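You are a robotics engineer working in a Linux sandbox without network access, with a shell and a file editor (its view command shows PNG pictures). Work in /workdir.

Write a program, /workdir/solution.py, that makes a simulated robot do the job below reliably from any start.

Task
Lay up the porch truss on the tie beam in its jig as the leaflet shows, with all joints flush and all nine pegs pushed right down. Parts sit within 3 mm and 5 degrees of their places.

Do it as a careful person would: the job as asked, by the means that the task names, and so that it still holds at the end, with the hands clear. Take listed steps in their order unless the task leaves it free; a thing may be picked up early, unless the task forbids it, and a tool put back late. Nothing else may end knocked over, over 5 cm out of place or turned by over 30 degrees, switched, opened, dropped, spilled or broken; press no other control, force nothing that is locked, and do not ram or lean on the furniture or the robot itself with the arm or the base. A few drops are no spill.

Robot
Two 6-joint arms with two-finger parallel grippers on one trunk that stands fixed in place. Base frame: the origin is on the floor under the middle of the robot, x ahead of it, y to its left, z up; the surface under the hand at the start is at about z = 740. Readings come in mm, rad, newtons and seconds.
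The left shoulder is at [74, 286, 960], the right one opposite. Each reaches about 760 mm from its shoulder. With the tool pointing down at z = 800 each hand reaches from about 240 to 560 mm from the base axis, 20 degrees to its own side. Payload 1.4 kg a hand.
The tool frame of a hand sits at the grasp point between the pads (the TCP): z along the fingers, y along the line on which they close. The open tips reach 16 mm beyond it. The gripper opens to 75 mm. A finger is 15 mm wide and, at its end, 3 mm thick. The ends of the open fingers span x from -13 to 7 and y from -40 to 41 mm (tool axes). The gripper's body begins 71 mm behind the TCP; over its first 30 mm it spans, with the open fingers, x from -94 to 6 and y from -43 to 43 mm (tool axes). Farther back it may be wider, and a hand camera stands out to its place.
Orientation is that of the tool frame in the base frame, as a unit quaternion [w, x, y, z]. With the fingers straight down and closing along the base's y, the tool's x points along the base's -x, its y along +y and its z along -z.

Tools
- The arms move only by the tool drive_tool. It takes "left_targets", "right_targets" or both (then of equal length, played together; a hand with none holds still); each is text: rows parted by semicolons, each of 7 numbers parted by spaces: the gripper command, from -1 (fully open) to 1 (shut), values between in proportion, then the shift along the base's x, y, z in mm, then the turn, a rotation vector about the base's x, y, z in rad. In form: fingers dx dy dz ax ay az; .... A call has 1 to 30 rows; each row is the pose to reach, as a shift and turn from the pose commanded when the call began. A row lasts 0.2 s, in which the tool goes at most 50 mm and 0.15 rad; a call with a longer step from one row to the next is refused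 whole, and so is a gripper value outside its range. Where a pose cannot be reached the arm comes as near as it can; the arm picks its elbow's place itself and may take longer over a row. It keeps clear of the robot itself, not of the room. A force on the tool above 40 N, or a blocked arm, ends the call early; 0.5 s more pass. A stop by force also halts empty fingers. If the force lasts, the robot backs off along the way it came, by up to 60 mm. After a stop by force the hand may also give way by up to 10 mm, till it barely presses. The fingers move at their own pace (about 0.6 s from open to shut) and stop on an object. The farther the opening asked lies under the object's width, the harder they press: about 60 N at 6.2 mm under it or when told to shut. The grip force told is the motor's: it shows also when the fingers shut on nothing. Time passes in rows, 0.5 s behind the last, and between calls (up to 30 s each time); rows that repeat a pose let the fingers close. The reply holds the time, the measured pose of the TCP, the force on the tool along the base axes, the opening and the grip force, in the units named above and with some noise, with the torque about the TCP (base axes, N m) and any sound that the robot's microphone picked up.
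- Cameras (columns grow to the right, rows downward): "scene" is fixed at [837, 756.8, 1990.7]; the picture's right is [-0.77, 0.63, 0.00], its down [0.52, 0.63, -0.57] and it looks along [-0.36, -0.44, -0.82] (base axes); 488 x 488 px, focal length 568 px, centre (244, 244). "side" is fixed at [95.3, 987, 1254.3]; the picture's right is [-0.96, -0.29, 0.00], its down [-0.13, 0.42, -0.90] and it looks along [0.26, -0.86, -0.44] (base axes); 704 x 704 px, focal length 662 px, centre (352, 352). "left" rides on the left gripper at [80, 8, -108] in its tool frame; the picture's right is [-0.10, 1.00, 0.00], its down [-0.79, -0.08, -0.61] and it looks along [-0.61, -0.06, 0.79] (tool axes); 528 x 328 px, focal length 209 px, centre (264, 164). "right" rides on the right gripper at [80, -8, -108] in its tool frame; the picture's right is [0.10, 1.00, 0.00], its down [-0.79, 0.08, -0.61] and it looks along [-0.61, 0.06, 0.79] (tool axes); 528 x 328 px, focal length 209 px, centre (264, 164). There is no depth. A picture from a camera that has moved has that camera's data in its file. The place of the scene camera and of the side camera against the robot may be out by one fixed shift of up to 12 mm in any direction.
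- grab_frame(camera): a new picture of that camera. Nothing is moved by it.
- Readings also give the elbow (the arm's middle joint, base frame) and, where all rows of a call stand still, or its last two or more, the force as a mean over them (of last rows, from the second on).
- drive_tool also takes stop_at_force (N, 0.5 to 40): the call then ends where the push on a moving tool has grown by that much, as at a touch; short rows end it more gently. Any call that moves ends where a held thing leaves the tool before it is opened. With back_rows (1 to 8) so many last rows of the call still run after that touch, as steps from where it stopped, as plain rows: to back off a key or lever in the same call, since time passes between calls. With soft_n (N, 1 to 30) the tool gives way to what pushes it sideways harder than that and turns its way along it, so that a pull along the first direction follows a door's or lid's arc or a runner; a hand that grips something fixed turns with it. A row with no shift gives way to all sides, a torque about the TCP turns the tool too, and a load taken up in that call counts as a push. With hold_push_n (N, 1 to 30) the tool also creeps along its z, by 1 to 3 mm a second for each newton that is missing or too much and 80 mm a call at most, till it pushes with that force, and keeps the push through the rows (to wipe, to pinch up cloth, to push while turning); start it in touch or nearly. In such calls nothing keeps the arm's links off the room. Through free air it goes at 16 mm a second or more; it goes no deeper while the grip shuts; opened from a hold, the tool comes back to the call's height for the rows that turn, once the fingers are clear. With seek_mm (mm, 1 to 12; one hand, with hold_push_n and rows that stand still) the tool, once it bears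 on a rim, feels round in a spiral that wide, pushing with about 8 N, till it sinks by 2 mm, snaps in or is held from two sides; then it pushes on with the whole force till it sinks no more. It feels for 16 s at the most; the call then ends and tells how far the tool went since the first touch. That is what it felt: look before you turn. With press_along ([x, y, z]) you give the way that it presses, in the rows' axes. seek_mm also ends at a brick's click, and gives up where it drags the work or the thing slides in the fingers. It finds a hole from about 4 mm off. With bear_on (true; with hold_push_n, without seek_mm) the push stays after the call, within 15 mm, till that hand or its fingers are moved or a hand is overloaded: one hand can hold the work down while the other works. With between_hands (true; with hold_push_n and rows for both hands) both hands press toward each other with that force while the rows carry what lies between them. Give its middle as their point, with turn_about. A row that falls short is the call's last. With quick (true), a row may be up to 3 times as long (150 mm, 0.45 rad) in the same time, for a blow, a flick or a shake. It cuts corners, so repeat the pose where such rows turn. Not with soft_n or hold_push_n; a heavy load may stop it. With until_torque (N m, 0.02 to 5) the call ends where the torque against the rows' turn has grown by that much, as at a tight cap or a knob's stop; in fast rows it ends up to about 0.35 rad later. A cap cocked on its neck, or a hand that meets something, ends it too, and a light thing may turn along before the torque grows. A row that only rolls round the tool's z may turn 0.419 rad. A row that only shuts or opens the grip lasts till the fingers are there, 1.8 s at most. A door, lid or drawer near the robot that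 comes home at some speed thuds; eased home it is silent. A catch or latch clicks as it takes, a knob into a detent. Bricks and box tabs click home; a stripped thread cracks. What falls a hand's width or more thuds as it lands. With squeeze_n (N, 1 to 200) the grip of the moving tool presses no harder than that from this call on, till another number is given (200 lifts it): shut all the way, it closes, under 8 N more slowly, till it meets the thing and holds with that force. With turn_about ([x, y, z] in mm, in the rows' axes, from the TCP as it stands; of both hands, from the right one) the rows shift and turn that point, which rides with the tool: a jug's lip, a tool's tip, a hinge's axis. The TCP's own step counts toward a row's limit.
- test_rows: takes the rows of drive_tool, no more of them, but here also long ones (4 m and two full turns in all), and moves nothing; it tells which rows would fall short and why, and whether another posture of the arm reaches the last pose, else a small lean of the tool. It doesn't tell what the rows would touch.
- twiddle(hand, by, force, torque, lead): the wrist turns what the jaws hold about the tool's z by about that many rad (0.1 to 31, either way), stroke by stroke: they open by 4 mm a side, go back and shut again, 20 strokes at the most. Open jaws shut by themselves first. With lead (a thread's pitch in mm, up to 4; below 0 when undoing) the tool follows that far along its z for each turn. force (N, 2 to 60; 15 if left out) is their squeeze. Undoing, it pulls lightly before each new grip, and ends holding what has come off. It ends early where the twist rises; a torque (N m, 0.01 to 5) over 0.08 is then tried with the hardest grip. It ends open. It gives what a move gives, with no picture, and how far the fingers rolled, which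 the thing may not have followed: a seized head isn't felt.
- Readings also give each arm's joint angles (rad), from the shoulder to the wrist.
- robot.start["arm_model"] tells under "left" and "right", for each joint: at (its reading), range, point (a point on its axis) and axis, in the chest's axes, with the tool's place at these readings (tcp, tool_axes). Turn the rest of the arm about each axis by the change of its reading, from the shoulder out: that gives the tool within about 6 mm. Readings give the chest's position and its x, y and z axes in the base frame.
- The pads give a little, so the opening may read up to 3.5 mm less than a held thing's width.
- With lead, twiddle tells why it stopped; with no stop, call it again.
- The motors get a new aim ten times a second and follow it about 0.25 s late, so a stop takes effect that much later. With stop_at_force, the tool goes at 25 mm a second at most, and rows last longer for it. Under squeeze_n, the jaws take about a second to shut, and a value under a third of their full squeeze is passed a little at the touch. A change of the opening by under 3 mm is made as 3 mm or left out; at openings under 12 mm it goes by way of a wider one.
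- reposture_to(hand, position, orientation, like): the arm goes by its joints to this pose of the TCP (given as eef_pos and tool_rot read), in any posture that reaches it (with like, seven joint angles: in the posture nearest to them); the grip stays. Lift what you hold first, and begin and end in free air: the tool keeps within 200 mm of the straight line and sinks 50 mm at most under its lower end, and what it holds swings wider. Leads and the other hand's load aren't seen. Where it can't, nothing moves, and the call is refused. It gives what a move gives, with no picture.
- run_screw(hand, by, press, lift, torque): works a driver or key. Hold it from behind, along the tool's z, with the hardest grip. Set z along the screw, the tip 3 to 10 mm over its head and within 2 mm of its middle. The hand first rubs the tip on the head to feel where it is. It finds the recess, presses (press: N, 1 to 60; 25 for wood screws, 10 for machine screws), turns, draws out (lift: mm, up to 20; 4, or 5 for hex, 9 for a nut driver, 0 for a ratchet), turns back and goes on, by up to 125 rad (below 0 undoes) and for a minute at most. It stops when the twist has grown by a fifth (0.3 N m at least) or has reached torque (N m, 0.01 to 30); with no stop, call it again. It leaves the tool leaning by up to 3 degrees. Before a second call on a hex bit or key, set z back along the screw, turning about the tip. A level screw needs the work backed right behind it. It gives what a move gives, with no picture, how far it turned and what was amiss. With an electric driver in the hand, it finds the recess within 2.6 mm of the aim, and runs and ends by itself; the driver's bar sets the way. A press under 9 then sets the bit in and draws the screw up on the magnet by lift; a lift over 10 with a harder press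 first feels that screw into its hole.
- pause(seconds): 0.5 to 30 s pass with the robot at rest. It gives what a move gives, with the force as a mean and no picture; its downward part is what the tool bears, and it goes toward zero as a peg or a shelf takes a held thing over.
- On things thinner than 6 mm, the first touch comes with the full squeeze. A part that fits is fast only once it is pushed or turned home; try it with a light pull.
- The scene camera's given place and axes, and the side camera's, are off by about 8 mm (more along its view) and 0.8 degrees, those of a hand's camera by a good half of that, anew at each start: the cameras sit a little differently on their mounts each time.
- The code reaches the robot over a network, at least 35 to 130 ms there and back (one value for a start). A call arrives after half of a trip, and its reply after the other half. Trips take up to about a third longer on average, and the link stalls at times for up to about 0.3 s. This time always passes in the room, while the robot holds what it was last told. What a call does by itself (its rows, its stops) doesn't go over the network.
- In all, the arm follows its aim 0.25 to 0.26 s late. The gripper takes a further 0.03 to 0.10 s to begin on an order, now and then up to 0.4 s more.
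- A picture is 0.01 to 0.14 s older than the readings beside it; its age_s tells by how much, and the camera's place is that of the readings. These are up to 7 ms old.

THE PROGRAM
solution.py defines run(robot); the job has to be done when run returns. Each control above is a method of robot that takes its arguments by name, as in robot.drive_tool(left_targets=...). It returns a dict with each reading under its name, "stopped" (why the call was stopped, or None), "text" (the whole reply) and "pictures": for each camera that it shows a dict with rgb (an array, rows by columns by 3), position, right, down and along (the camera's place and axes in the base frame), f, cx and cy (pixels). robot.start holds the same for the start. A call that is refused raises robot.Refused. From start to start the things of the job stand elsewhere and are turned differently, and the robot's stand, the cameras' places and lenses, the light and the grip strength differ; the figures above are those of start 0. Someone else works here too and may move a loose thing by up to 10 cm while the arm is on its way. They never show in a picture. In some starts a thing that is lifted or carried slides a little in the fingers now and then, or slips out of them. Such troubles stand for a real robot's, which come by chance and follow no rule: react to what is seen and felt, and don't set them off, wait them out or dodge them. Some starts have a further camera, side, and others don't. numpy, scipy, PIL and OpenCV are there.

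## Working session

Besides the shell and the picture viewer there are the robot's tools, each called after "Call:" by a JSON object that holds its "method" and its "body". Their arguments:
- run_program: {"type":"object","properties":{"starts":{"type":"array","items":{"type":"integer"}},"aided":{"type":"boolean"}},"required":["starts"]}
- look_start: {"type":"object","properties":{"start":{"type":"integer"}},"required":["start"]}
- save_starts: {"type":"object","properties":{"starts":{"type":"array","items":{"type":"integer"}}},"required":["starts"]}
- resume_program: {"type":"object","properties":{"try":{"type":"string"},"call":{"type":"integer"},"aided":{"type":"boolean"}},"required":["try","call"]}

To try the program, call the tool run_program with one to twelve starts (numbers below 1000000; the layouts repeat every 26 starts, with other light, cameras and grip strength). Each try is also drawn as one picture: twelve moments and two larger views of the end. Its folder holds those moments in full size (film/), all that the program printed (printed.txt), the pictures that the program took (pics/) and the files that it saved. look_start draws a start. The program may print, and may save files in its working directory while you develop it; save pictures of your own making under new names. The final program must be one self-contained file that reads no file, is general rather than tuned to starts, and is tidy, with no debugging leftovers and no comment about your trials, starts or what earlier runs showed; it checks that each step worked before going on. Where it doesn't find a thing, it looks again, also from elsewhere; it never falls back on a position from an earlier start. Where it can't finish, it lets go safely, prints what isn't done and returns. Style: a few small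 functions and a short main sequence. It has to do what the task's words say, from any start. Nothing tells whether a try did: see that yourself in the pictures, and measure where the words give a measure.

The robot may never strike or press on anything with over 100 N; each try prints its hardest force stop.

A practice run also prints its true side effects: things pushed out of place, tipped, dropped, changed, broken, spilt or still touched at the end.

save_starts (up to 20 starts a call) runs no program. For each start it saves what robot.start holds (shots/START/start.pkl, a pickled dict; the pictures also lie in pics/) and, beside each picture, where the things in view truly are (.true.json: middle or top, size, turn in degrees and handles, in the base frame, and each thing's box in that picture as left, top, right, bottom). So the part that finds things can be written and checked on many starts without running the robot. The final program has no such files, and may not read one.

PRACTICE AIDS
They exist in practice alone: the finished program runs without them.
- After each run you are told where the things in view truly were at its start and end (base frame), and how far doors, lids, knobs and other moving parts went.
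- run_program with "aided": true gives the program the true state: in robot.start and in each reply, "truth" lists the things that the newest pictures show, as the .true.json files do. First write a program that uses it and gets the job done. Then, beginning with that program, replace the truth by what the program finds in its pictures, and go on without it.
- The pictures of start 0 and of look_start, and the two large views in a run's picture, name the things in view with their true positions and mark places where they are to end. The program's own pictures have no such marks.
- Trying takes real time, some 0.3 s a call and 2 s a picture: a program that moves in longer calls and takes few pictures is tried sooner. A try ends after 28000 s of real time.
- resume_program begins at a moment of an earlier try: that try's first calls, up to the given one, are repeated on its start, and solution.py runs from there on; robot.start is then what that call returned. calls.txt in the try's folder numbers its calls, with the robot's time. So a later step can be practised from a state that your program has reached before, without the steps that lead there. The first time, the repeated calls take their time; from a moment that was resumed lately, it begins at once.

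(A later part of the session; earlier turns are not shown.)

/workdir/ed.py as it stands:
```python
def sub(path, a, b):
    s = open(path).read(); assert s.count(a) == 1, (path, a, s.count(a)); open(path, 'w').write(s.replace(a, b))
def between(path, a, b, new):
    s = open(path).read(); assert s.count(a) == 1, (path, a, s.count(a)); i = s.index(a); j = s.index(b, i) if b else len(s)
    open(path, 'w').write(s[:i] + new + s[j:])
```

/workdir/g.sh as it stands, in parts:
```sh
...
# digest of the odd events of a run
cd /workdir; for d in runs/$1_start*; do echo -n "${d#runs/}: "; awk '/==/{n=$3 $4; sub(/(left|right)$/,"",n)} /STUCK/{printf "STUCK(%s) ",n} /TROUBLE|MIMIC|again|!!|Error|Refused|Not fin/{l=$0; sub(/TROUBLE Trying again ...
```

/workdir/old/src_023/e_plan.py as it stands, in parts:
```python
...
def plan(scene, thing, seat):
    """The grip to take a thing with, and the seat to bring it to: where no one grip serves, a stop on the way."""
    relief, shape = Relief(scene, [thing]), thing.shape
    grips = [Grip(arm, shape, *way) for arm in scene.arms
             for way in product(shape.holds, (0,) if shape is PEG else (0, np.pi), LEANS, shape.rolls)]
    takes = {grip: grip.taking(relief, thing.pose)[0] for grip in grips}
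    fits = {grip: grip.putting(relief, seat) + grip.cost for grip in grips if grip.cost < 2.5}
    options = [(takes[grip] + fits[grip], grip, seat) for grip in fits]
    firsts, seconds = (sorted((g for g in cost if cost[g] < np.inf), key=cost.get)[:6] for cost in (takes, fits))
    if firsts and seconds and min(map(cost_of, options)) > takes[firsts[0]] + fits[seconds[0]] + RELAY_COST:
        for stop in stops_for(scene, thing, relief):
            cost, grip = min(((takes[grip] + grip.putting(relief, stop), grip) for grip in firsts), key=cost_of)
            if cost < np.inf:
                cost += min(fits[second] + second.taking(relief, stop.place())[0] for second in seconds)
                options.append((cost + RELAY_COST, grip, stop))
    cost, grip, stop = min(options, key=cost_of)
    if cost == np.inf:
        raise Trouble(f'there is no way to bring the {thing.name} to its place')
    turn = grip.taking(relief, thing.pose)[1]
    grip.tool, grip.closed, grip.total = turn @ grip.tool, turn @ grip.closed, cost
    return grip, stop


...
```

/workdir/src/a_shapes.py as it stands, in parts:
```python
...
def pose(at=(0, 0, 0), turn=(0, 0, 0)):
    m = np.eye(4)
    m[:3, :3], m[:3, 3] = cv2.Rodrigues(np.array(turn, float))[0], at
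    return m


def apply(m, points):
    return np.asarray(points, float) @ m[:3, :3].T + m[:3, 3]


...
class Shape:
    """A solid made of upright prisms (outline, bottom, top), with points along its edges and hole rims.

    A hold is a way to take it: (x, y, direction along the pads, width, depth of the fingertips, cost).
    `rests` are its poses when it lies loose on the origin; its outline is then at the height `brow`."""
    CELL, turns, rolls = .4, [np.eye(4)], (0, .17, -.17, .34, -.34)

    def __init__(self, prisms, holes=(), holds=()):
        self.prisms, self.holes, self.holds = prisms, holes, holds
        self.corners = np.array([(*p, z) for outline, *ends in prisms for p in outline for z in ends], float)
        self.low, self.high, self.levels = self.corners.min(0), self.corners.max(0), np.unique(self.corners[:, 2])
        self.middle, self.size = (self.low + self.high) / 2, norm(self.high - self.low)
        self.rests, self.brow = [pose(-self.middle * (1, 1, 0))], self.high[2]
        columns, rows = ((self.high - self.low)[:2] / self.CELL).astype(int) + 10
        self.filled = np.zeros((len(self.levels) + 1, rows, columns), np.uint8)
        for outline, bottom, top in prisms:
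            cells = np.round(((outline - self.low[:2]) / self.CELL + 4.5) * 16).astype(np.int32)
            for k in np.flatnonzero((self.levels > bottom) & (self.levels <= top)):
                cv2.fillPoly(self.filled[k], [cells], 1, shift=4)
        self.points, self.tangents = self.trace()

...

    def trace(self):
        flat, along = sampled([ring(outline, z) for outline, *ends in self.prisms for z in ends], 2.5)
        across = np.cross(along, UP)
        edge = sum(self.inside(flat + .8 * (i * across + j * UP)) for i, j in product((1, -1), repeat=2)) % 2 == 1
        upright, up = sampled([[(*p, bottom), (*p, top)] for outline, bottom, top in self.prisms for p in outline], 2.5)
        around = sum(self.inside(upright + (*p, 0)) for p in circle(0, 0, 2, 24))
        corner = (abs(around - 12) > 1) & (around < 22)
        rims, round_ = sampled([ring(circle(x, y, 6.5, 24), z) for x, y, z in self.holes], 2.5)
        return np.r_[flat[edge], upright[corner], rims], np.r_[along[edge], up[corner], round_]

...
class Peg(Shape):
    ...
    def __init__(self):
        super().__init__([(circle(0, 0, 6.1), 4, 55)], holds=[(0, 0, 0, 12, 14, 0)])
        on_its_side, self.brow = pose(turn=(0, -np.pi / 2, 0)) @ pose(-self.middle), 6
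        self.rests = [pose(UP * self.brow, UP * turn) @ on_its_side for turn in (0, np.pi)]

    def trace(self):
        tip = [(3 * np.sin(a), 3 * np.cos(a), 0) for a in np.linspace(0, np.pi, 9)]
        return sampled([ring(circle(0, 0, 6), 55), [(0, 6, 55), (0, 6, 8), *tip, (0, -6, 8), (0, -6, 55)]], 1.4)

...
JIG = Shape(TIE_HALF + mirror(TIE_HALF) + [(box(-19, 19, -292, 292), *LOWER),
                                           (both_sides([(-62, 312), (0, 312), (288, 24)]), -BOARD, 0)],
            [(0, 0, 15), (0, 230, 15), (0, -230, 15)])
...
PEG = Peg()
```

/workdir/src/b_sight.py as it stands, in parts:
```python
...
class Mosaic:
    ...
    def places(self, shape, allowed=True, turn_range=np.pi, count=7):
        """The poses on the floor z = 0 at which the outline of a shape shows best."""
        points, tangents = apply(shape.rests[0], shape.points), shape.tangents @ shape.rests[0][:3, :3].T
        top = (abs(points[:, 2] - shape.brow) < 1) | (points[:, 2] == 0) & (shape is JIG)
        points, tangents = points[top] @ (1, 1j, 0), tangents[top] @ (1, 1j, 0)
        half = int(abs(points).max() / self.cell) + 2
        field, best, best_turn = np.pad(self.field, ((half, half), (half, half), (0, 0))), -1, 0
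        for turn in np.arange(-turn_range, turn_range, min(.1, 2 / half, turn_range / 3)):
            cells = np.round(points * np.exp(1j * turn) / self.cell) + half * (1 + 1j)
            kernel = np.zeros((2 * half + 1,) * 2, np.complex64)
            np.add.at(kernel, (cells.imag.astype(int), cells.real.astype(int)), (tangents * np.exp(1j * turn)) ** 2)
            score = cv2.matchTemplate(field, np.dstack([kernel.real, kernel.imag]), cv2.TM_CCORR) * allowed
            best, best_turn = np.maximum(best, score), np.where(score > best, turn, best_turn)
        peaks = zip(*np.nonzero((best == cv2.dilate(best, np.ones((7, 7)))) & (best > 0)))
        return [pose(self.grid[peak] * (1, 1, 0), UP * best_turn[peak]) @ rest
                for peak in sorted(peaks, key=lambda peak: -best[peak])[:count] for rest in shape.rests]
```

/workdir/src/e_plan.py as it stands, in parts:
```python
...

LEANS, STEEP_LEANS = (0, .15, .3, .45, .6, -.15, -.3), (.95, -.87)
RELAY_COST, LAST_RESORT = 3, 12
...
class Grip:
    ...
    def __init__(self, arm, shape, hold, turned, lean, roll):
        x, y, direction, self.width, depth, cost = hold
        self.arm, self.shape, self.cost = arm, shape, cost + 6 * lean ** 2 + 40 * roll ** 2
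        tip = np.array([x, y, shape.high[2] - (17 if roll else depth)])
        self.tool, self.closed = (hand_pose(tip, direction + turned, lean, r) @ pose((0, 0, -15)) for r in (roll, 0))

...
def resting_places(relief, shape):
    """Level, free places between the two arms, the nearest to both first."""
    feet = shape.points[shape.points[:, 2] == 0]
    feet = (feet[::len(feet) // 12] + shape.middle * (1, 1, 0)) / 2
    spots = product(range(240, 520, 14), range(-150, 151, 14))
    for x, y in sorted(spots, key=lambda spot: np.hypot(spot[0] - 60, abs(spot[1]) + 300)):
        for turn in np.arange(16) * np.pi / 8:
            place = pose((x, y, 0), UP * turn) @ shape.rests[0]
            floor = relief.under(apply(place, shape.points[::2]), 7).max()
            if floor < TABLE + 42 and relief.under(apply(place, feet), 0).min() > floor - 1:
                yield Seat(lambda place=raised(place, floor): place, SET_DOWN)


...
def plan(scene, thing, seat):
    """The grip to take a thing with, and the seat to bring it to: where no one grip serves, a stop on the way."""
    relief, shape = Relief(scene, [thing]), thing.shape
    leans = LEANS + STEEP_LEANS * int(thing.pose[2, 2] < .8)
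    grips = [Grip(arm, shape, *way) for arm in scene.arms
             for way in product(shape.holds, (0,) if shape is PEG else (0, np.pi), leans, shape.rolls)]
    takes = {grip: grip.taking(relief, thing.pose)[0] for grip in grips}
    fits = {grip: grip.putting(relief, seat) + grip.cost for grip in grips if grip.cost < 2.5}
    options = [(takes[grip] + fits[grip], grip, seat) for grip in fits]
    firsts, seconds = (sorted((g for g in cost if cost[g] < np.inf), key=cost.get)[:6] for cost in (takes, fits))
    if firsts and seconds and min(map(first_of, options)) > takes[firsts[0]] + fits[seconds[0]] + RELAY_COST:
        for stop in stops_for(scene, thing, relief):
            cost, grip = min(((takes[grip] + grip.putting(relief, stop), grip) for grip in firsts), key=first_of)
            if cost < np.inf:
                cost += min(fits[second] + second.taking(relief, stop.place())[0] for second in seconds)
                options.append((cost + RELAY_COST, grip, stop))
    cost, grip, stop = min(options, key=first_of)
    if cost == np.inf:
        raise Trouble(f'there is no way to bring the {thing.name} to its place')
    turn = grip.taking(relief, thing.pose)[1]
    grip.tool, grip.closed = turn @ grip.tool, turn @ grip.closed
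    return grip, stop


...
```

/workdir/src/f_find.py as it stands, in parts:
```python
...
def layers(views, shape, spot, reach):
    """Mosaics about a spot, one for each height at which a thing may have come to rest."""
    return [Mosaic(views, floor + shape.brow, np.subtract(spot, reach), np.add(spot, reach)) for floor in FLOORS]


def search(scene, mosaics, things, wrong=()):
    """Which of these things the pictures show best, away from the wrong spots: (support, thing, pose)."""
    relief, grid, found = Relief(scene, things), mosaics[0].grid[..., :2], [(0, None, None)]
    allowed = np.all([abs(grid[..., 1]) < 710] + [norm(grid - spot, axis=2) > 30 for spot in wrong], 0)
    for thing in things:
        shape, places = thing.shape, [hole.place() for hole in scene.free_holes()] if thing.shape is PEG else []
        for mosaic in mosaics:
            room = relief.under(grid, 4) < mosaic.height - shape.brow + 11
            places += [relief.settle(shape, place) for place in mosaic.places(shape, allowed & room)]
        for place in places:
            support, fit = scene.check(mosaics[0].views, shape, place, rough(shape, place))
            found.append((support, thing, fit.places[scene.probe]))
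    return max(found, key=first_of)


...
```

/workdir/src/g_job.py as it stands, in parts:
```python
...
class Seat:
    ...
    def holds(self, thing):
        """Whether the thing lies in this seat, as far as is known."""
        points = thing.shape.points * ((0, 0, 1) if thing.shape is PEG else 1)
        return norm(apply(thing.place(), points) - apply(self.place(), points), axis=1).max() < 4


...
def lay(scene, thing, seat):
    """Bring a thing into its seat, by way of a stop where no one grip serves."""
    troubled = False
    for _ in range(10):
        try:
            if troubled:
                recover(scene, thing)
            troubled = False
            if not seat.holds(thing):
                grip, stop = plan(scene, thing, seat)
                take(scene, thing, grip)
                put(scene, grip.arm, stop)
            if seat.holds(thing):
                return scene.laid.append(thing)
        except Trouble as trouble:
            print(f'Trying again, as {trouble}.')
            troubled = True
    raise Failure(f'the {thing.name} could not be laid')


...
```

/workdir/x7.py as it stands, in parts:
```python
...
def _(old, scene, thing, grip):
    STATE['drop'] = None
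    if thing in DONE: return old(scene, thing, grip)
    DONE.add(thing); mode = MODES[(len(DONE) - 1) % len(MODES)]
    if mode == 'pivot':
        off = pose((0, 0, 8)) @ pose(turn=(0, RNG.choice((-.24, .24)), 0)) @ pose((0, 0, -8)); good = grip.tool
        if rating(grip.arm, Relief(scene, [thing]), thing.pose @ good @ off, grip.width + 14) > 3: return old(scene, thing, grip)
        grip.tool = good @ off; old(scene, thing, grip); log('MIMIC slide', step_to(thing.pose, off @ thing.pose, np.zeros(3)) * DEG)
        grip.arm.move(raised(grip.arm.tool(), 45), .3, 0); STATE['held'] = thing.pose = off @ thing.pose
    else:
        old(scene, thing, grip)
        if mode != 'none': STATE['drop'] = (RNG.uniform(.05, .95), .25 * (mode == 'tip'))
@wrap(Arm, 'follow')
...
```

```bash
cd /workdir; grep -v "want\|closed\|wide\|CHECK" runs/030_start133/log.txt | sed 's/TROUBLE Trying again, as/T:/; s/  */ /g' | cut -c1-150 | awk '/search/{s=s" "$4"@"$5$6; if($4>0.5)s=s"(p"$NF")"; next} {if(s)print "   S:" s; s=""; print}' | grep -v "off \[" | cut -c1-260 | head -90
```

```text
[261] == peg right 12 0.3 0 True [284.22 175.64 749. ]
[270] MIMIC drop peg [ 554. -201. 897.]
[273] T: the right arm was stopped: mimic: it left the fingers.
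   S: 0.54@[541.(p4) 0.49@[563. 0.56@[333.94.(p6) 0.5@[374.134. 0.5@[552. 0.57@[550.(p10) 0.45@[310.83. 0.46@[306.55. 0.56@[333.94.(p14) 0.62@[366.115.(p16)
[320] FOUND [364. 119. 768.] [-0.64 0.65 -0.41]
[320] TRUE [([549.0, -187.0, 746.0], -171.0, 90)]
[320] T: there is no way to bring the peg to its place.
   S: 0.51@[240.250.(p18) 0.52@[278.250.(p20) 0.46@[468. 0.45@[412. 0.63@[509.(p22) 0.61@[551.(p24)
[345] FOUND [ 550. -179. 746.] [-0.18 0.98 0. ]
[345] TRUE [([549.0, -187.0, 746.0], -171.0, 90)]
[345] T: there is no way to bring the peg to its place.
   S: 0.63@[539.(p26) 0.47@[565. 0.53@[571.(p28) 0.57@[545.(p30) 0.54@[530.(p30) 0.5@[534. 0.62@[569.(p32) 0.39@[547. 0.49@[336.90. 0.61@[317.88.(p38)
[381] FOUND [317. 83. 759.] [-0.07 0.96 0.28]
[381] TRUE [([549.0, -187.0, 746.0], -171.0, 90)]
[381] T: there is no way to bring the peg to its place.
   S: 0.51@[248.-1.(p40) 0.37@[244.-36. 0.39@[216.218. 0.47@[248.219. 0.41@[429.-19. 0.47@[370.10. 0.4@[259.86. 0.4@[258.96. 0.53@[229.(p50) 0.48@[254. 0.49@[253. 0.45@[260. 0.51@[222.26.(p54) 0.31@[254.-12. 0.48@[247. 0.43@[266.
[445] TRUE [([549.0, -187.0, 746.0], -171.0, 90)]
[445] FAILURE the peg was not found
[447] == peg right 12 0.3 0 True [426.06 34.98 749. ]
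[454] MIMIC slide [ 1.9 -0. 0.23 0. -13.75 0. ]
[464] STUCK
[472] T: the peg cannot be put in as it is held.
[485] STUCK
[496] STUCK
[503] T: the peg cannot be put in as it is held.
[518] SITS True 0.69 [-0.49 0.23 0.63 -0.03 -0.03 0. ]
[518] == peg right 12 -0.3 0 True [425.82 35.06 749. ]
[540] SITS True 0.59 [-0.15 0.2 -0.03 -0.05 0.02 -0. ]
[540] == peg right 12 0.3 0 True [351.42 -40.16 749. ]
[549] MIMIC drop peg [403. -37. 835.]
[552] T: the right arm was stopped: mimic: it left the fingers.
   S: 0.58@[552.(p95) 0.63@[550.(p97)
[564] FOUND [ 550. -179. 746.] [-0.17 0.99 -0. ]
[564] TRUE [([392.0, -15.0, 785.0], 44.0, 90), ([549.0, -187.0, 746.0], -171.0, 90)]
[564] T: there is no way to bring the peg to its place.
   S: 0.63@[417.80.(p99) 0.41@[383.45. 0.58@[540.(p101) 0.52@[576.(p103) 0.57@[404.125.(p103) 0.38@[396.80. 0.57@[366.59.(p105) 0.45@[315.32. 0.6@[312.91.(p109) 0.45@[307.64. 0.54@[423.52.(p111) 0.52@[431.66.(p113) 0.54@[361.64.(p113) 0.56@[315.92.(p115) 0.53@
[634] TRUE [([392.0, -15.0, 785.0], 44.0, 90), ([549.0, -187.0, 746.0], -171.0, 90)]
[634] FAILURE the peg was not found
[636] == peg right 12 0.3 0 True [501.25 -39.87 749. ]
[645] MIMIC drop peg [ 561. -344. 845.]
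[648] T: the right arm was stopped: mimic: it left the fingers.
   S: 0.47@[328. 0.51@[306.(p124) 0.4@[313. 0.47@[313. 0.48@[465. 0.44@[413. 0.38@[671. 0.44@[692. 0.45@[328. 0.46@[306. 0.4@[587. 0.32@[585. 0.4@[313. 0.47@[304. 0.55@[427.-86.(p138) 0.47@[401.-88.
[711] TRUE [([392.0, -15.0, 785.0], 44.0, 90), ([549.0, -187.0, 746.0], -171.0, 90), ([567.0, -307.0, 778.0], 161.0, 90)]
[711] FAILURE the peg was not found
[713] == peg right 12 0.15 0 True [285.59 -54.82 749. ]
[720] MIMIC slide [ 1.9 0. 0.23 0. -13.75 -0. ]
[730] STUCK
[751] SITS True 0.7 [-0.33 0.01 -0.53 0.06 0.05 0. ]
[751] == peg right 12 0.15 0 True [351.99 -69.28 749. ]
[760] MIMIC drop peg [ 432. -115. 829.]
[763] T: the right arm was stopped: mimic: it left the fingers.
   S: 0.57@[550.(p160) 0.52@[551.(p162) 0.55@[698.140.(p162) 0.63@[286.176.(p164)
[783] FOUND [285. 175. 778.] [0. 0. 1.]
[783] TRUE [([419.0, -101.0, 785.0], -2.0, 90), ([392.0, -15.0, 785.0], 44.0, 90), ([285.0, -60.0, 777.0], -66.0, 3), ([549.0, -187.0, 746.0], -171.0,
[783] == peg left 12 0.15 0 True [351.74 -69.21 749. ]
[791] T: the fingers missed the peg.
[791] == peg left 12 0.15 0 True [351.66 -69.29 749. ]
[800] T: the fingers missed the peg.
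[800] == peg left 12 0.15 0 True [351.61 -69.33 749. ]
[809] T: the fingers missed the peg.
[809] == peg left 12 0.15 0 True [351.58 -69.34 749. ]
[818] T: the fingers missed the peg.
[818] == peg left 12 0.15 0 True [351.57 -69.35 749. ]
[827] T: the fingers missed the peg.
[827] == peg left 12 0.15 0 True [351.55 -69.35 749. ]
[836] T: the fingers missed the peg.
[836] == peg left 12 0.15 0 True [351.55 -69.35 749. ]
[845] T: the fingers missed the peg.
[845] == peg left 12 0.15 0 True [351.55 -69.35 749. ]
[854] T: the fingers missed the peg.
[854] == peg left 12 0.15 0 True [351.55 -69.35 749. ]
[863] T: the fingers missed the peg.
[863] FAILURE the peg could not be laid
[865] == peg right 12 -0.15 0 True [501.19 -69.44 749. ]
[875] MIMIC drop peg [ 435. -153. 876.]
[878] T: the right arm was stopped: mimic: it left the fingers.
   S: 0.61@[551.(p196) 0.56@[550.(p198) 0.57@[422.-99.(p198) 0.72@[421.-93.(p200)
[895] FOUND [421. -93. 785.] [-0. 1. 0.04]
[895] TRUE [([420.0, -101.0, 785.0], 0.0, 89), ([392.0, -15.0, 785.0], 44.0, 90), ([285.0, -60.0, 777.0], -66.0, 3), ([451.0, -231.0, 750.0], 44.0, 76
[895] T: there is no way to bring the peg to its place.
   S: 0.58@[552.(p202) 0.55@[550.(p204) 0.51@[724.162.(p204) 0.41@[696.151. 0.49@[316.83. 0.44@[305.77. 0.45@[310.40. 0.47@[306.56. 0.59@[545.(p212) 0.52@[551.(p214) 0.53@[314.75.(p214) 0.52@[311.89.(p216) 0.51@[310.38.(p216) 0.4@[328.-19. 0.51@[725.157.(p218)
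[960] TRUE [([420.0, -101.0, 785.0], 0.0, 89), ([392.0, -15.0, 785.0], 44.0, 90), ([285.0, -60.0, 777.0], -66.0, 3), ([451.0, -231.0, 750.0], 44.0, 76
[960] FAILURE the peg was not found
[962] == peg right 12 0 0 True [ 427.02 -144.11 749. ]
[970] MIMIC slide [-1.9 -0. 0.23 -0. 13.75 0. ]
[980] STUCK
[993] SITS True 0.77 [ 0.18 0.68 -0.18 -0.08 0.02 0. ]
[993] == peg right 12 0 0 True [ 286.15 -285.41 749. ]
[1003] MIMIC drop peg [ 497. -307. 818.]
[1006] T: the right arm was stopped: mimic: it left the fingers.
```

```bash
cd /workdir && cp -r src old/src_030; grep -n "rests\|brow\|STEEP" src/*.py; python - <<'E'
from ed import *
sub('src/a_shapes.py','''    `rests` are its poses when it lies loose on the origin; its outline is then at the height `brow`."""''','''    `rest` is its pose when it stands on the floor z = 0 with its middle over the origin."""''')
sub('src/a_shapes.py','''self.rests, self.brow = [pose(-self.middle * (1, 1, 0))], self.high[2]''','''self.rest, self.top = pose(-self.middle * (1, 1, 0)), self.high[2]''')
between('src/a_shapes.py','        on_its_side, self.brow','\n    def trace(self):\n        tip','')
sub('src/b_sight.py','''        points, tangents = apply(shape.rests[0], shape.points), shape.tangents @ shape.rests[0][:3, :3].T
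        top = (abs(points[:, 2] - shape.brow) < 1) | (points[:, 2] == 0) & (shape is JIG)
        points, tangents = points[top] @ (1, 1j, 0), tangents[top] @ (1, 1j, 0)
''','''        points = apply(shape.rest, shape.points)
        top = (abs(points[:, 2] - shape.top) < 1) | (points[:, 2] == 0) & (shape is JIG)
        points, tangents = points[top] @ (1, 1j, 0), shape.tangents[top] @ (1, 1j, 0)
''')
sub('src/b_sight.py','''UP * best_turn[peak]) @ rest
                for peak in sorted(peaks, key=lambda peak: -best[peak])[:count] for rest in shape.rests]''','''UP * best_turn[peak]) @ shape.rest
                for peak in sorted(peaks, key=lambda peak: -best[peak])[:count]]''')
sub('src/e_plan.py','LEANS, STEEP_LEANS = (0, .15, .3, .45, .6, -.15, -.3), (.95, -.87)','LEANS = (0, .15, .3, .45, .6, -.15, -.3)')
sub('src/e_plan.py','''    leans = LEANS + STEEP_LEANS * int(thing.pose[2, 2] < .8)
''','')
sub('src/e_plan.py','(0, np.pi), leans, shape.rolls','(0, np.pi), LEANS, shape.rolls')
sub('src/e_plan.py','shape.rests[0]','shape.rest')
sub('src/e_plan.py','shape.high[2] - (17','shape.top - (17')
sub('src/f_find.py','floor + shape.brow','floor + shape.top')
sub('src/f_find.py','mosaic.height - shape.brow','mosaic.height - shape.top')
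sub('src/g_job.py','''    """Bring a thing into its seat, by way of a stop where no one grip serves."""''','''    """Bring a thing into its seat, by way of a stop where no one grip serves. An empty hole can look like a peg,
    so a peg counts only when the hand has put it there."""''')
sub('src/g_job.py','            if not seat.holds(thing):\n','            if thing.shape is PEG or not seat.holds(thing):\n')
E
grep -n "rests\|brow\|STEEP" src/*.py dbg.py x7.py; sed -i 's/RNG.uniform(.05, .95)/RNG.uniform(.02, .3)/' x7.py; ./b7.sh 029_start133 3 "drop none none"; rm -rf runs/030_start133/pics runs/030_start133/film
```

```text
src/a_shapes.py:93:    `rests` are its poses when it lies loose on the origin; its outline is then at the height `brow`."""
src/a_shapes.py:101:        self.rests, self.brow = [pose(-self.middle * (1, 1, 0))], self.high[2]
src/a_shapes.py:146:        on_its_side, self.brow = pose(turn=(0, -np.pi / 2, 0)) @ pose(-self.middle), 6
src/a_shapes.py:147:        self.rests = [pose(UP * self.brow, UP * turn) @ on_its_side for turn in (0, np.pi)]
src/b_sight.py:212:        points, tangents = apply(shape.rests[0], shape.points), shape.tangents @ shape.rests[0][:3, :3].T
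src/b_sight.py:213:        top = (abs(points[:, 2] - shape.brow) < 1) | (points[:, 2] == 0) & (shape is JIG)
src/b_sight.py:225:                for peak in sorted(peaks, key=lambda peak: -best[peak])[:count] for rest in shape.rests]
src/e_plan.py:5:LEANS, STEEP_LEANS = (0, .15, .3, .45, .6, -.15, -.3), (.95, -.87)
src/e_plan.py:104:            place = pose((x, y, 0), UP * turn) @ shape.rests[0]
src/e_plan.py:118:    leans = LEANS + STEEP_LEANS * int(thing.pose[2, 2] < .8)
src/f_find.py:89:    return [Mosaic(views, floor + shape.brow, np.subtract(spot, reach), np.add(spot, reach)) for floor in FLOORS]
src/f_find.py:99:            room = relief.under(grid, 4) < mosaic.height - shape.brow + 11
[261] CHECKPOINT 7 1012
```

```bash
cd /workdir && ls && du -sh . && wc -l src/*.py && cat b7.sh && cat x7.py
```

```text
__pycache__
b7.sh
ba.py
build.sh
calib.pkl
dbg.py
dbgtools.py
dev.py
ed.py
exp_head.py
fing.pkl
fing.py
g.sh
geo.py
kin.py
l.sh
lint.py
old
pics
rect.py
replay.py
rs.py
runs
sheet.py
shots
show.py
sl.py
solution.py
src
start0
t10.py
t11.py
t12.py
t13.py
t14.py
t15.py
t16.py
t17.py
t18.py
t19.py
t20.py
t21.py
t22.py
t23.py
t24.py
t25.py
t26.py
t27.py
t28.py
t29.py
t6.py
t7.py
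t8.py
t9.py
v
vw.py
x1.py
x2.py
x3.py
x4.py
x5.py
x6.py
x7.py
x_survey.py
1.3G	.
  206 src/a_shapes.py
  225 src/b_sight.py
  137 src/c_arm.py
   99 src/d_scene.py
  164 src/e_plan.py
  165 src/f_find.py
  302 src/g_job.py
 1298 total
#!/bin/bash
# b7.sh try seed modes
cd /workdir; (cat src/[a-z]_*.py dbg.py; echo "CK='/workdir/runs/$1/ck_7.pkl'; SEED=$2; MODES='$3'.split()"; cat x7.py) > solution.py; python -m py_compile solution.py; grep "CHECKPOINT 7 " runs/$1/log.txt
# practice (resumed, aided): pegs are tipped and dropped on their way, or pivoted in the fingers
RNG = np.random.default_rng(SEED); DONE = set()
def loose_pegs(): return [(t['centre'], t['yaw'], t['tilt']) for t in STATE.get('truth', []) if 'peg' in t['name'] and (t['tilt'] or not 774 < t['centre'][2] < 778)]
@wrap(None, 'find_again')
def _(old, scene, thing):
    try: old(scene, thing); log('FOUND', thing.middle().round(), thing.pose[:3, 2].round(2))
    finally: log('TRUE', loose_pegs())
@wrap(None, 'take')
def _(old, scene, thing, grip):
    STATE['drop'] = None
    if thing in DONE: return old(scene, thing, grip)
    DONE.add(thing); mode = MODES[(len(DONE) - 1) % len(MODES)]
    if mode == 'pivot':
        off = pose((0, 0, 8)) @ pose(turn=(0, RNG.choice((-.24, .24)), 0)) @ pose((0, 0, -8)); good = grip.tool
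        if rating(grip.arm, Relief(scene, [thing]), thing.pose @ good @ off, grip.width + 14) > 3: return old(scene, thing, grip)
        grip.tool = good @ off; old(scene, thing, grip); log('MIMIC slide', step_to(thing.pose, off @ thing.pose, np.zeros(3)) * DEG)
        grip.arm.move(raised(grip.arm.tool(), 45), .3, 0); STATE['held'] = thing.pose = off @ thing.pose
    else:
        old(scene, thing, grip)
        if mode != 'none': STATE['drop'] = (RNG.uniform(.02, .3), .25 * (mode == 'tip'))
@wrap(Arm, 'follow')
def _(old, arm, path, trim=1.):
    d = STATE.get('drop')
    if d is None or not arm.load or norm(path[0][:2, 3] - path[-1][:2, 3]) < 8: return old(arm, path, trim)
    STATE['drop'] = None; k = max(1, int(len(path) * d[0]))
    old(arm, path[:k], trim); log('MIMIC drop', arm.load.name, arm.load.middle().round())
    if d[1]: arm.move(arm.tool() @ pose(turn=(d[1], 0, 0)))
    arm.set_grip(arm.opening + 10); arm.set_grip(0)
    return 'mimic: it left the fingers'
def experiment(robot):
    scene = restore(robot, CK)
    for thing, seat in steps(scene):
        try: lay(scene, thing, seat)
        except Failure as f: log('FAILURE', f); withdraw(scene)
    log('ALL DONE', loose_pegs()); _print('ALL DONE')
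SPOTS = []
```

```bash
cd /workdir && diff -r old/src_029 src
```

```text
diff -r old/src_029/a_shapes.py src/a_shapes.py
93c93
<     `rests` are its poses when it lies loose on the origin; its outline is then at the height `brow`."""
---
>     `rest` is its pose when it stands on the floor z = 0 with its middle over the origin."""
101c101
<         self.rests, self.brow = [pose(-self.middle * (1, 1, 0))], self.high[2]
---
>         self.rest, self.top = pose(-self.middle * (1, 1, 0)), self.high[2]
146,147d145
<         on_its_side, self.brow = pose(turn=(0, -np.pi / 2, 0)) @ pose(-self.middle), 6
<         self.rests = [pose(UP * self.brow, UP * turn) @ on_its_side for turn in (0, np.pi)]
diff -r old/src_029/b_sight.py src/b_sight.py
212,214c212,214
<         points, tangents = apply(shape.rests[0], shape.points), shape.tangents @ shape.rests[0][:3, :3].T
<         top = (abs(points[:, 2] - shape.brow) < 1) | (points[:, 2] == 0) & (shape is JIG)
<         points, tangents = points[top] @ (1, 1j, 0), tangents[top] @ (1, 1j, 0)
---
>         points = apply(shape.rest, shape.points)
>         top = (abs(points[:, 2] - shape.top) < 1) | (points[:, 2] == 0) & (shape is JIG)
>         points, tangents = points[top] @ (1, 1j, 0), shape.tangents[top] @ (1, 1j, 0)
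224,225c224,225
<         return [pose(self.grid[peak] * (1, 1, 0), UP * best_turn[peak]) @ rest
<                 for peak in sorted(peaks, key=lambda peak: -best[peak])[:count] for rest in shape.rests]
---
>         return [pose(self.grid[peak] * (1, 1, 0), UP * best_turn[peak]) @ shape.rest
>                 for peak in sorted(peaks, key=lambda peak: -best[peak])[:count]]
diff -r old/src_029/e_plan.py src/e_plan.py
5c5
< LEANS, STEEP_LEANS = (0, .15, .3, .45, .6, -.15, -.3), (.95, -.87)
---
> LEANS = (0, .15, .3, .45, .6, -.15, -.3)
80c80
<         tip = np.array([x, y, shape.high[2] - (17 if roll else depth)])
---
>         tip = np.array([x, y, shape.top - (17 if roll else depth)])
104c104
<             place = pose((x, y, 0), UP * turn) @ shape.rests[0]
---
>             place = pose((x, y, 0), UP * turn) @ shape.rest
118d117
<     leans = LEANS + STEEP_LEANS * int(thing.pose[2, 2] < .8)
120c119
<              for way in product(shape.holds, (0,) if shape is PEG else (0, np.pi), leans, shape.rolls)]
---
>              for way in product(shape.holds, (0,) if shape is PEG else (0, np.pi), LEANS, shape.rolls)]
diff -r old/src_029/f_find.py src/f_find.py
89c89
<     return [Mosaic(views, floor + shape.brow, np.subtract(spot, reach), np.add(spot, reach)) for floor in FLOORS]
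---
>     return [Mosaic(views, floor + shape.top, np.subtract(spot, reach), np.add(spot, reach)) for floor in FLOORS]
99c99
<             room = relief.under(grid, 4) < mosaic.height - shape.brow + 11
---
>             room = relief.under(grid, 4) < mosaic.height - shape.top + 11
diff -r old/src_029/g_job.py src/g_job.py
10c10
<                   (-10, 5, 21, .04, .047), (-7, 0, 16, 0, .04), (9, 0, 14, 0, .04), (-11, 0, 14, 0, .048),
---
>                   (-10, 5, 21, .04, .047), (-7, 0, 16, 0, .033), (11, 0, 14, 0, .028), (-11, 0, 14, 0, .048),
192c192
<         if k and thing.shape is PEG:
---
>         if k:
261c261,262
<     """Bring a thing into its seat, by way of a stop where no one grip serves."""
---
>     """Bring a thing into its seat, by way of a stop where no one grip serves. An empty hole can look like a peg,
>     so a peg counts only when the hand has put it there."""
268c269
<             if not seat.holds(thing):
---
>             if thing.shape is PEG or not seat.holds(thing):
```

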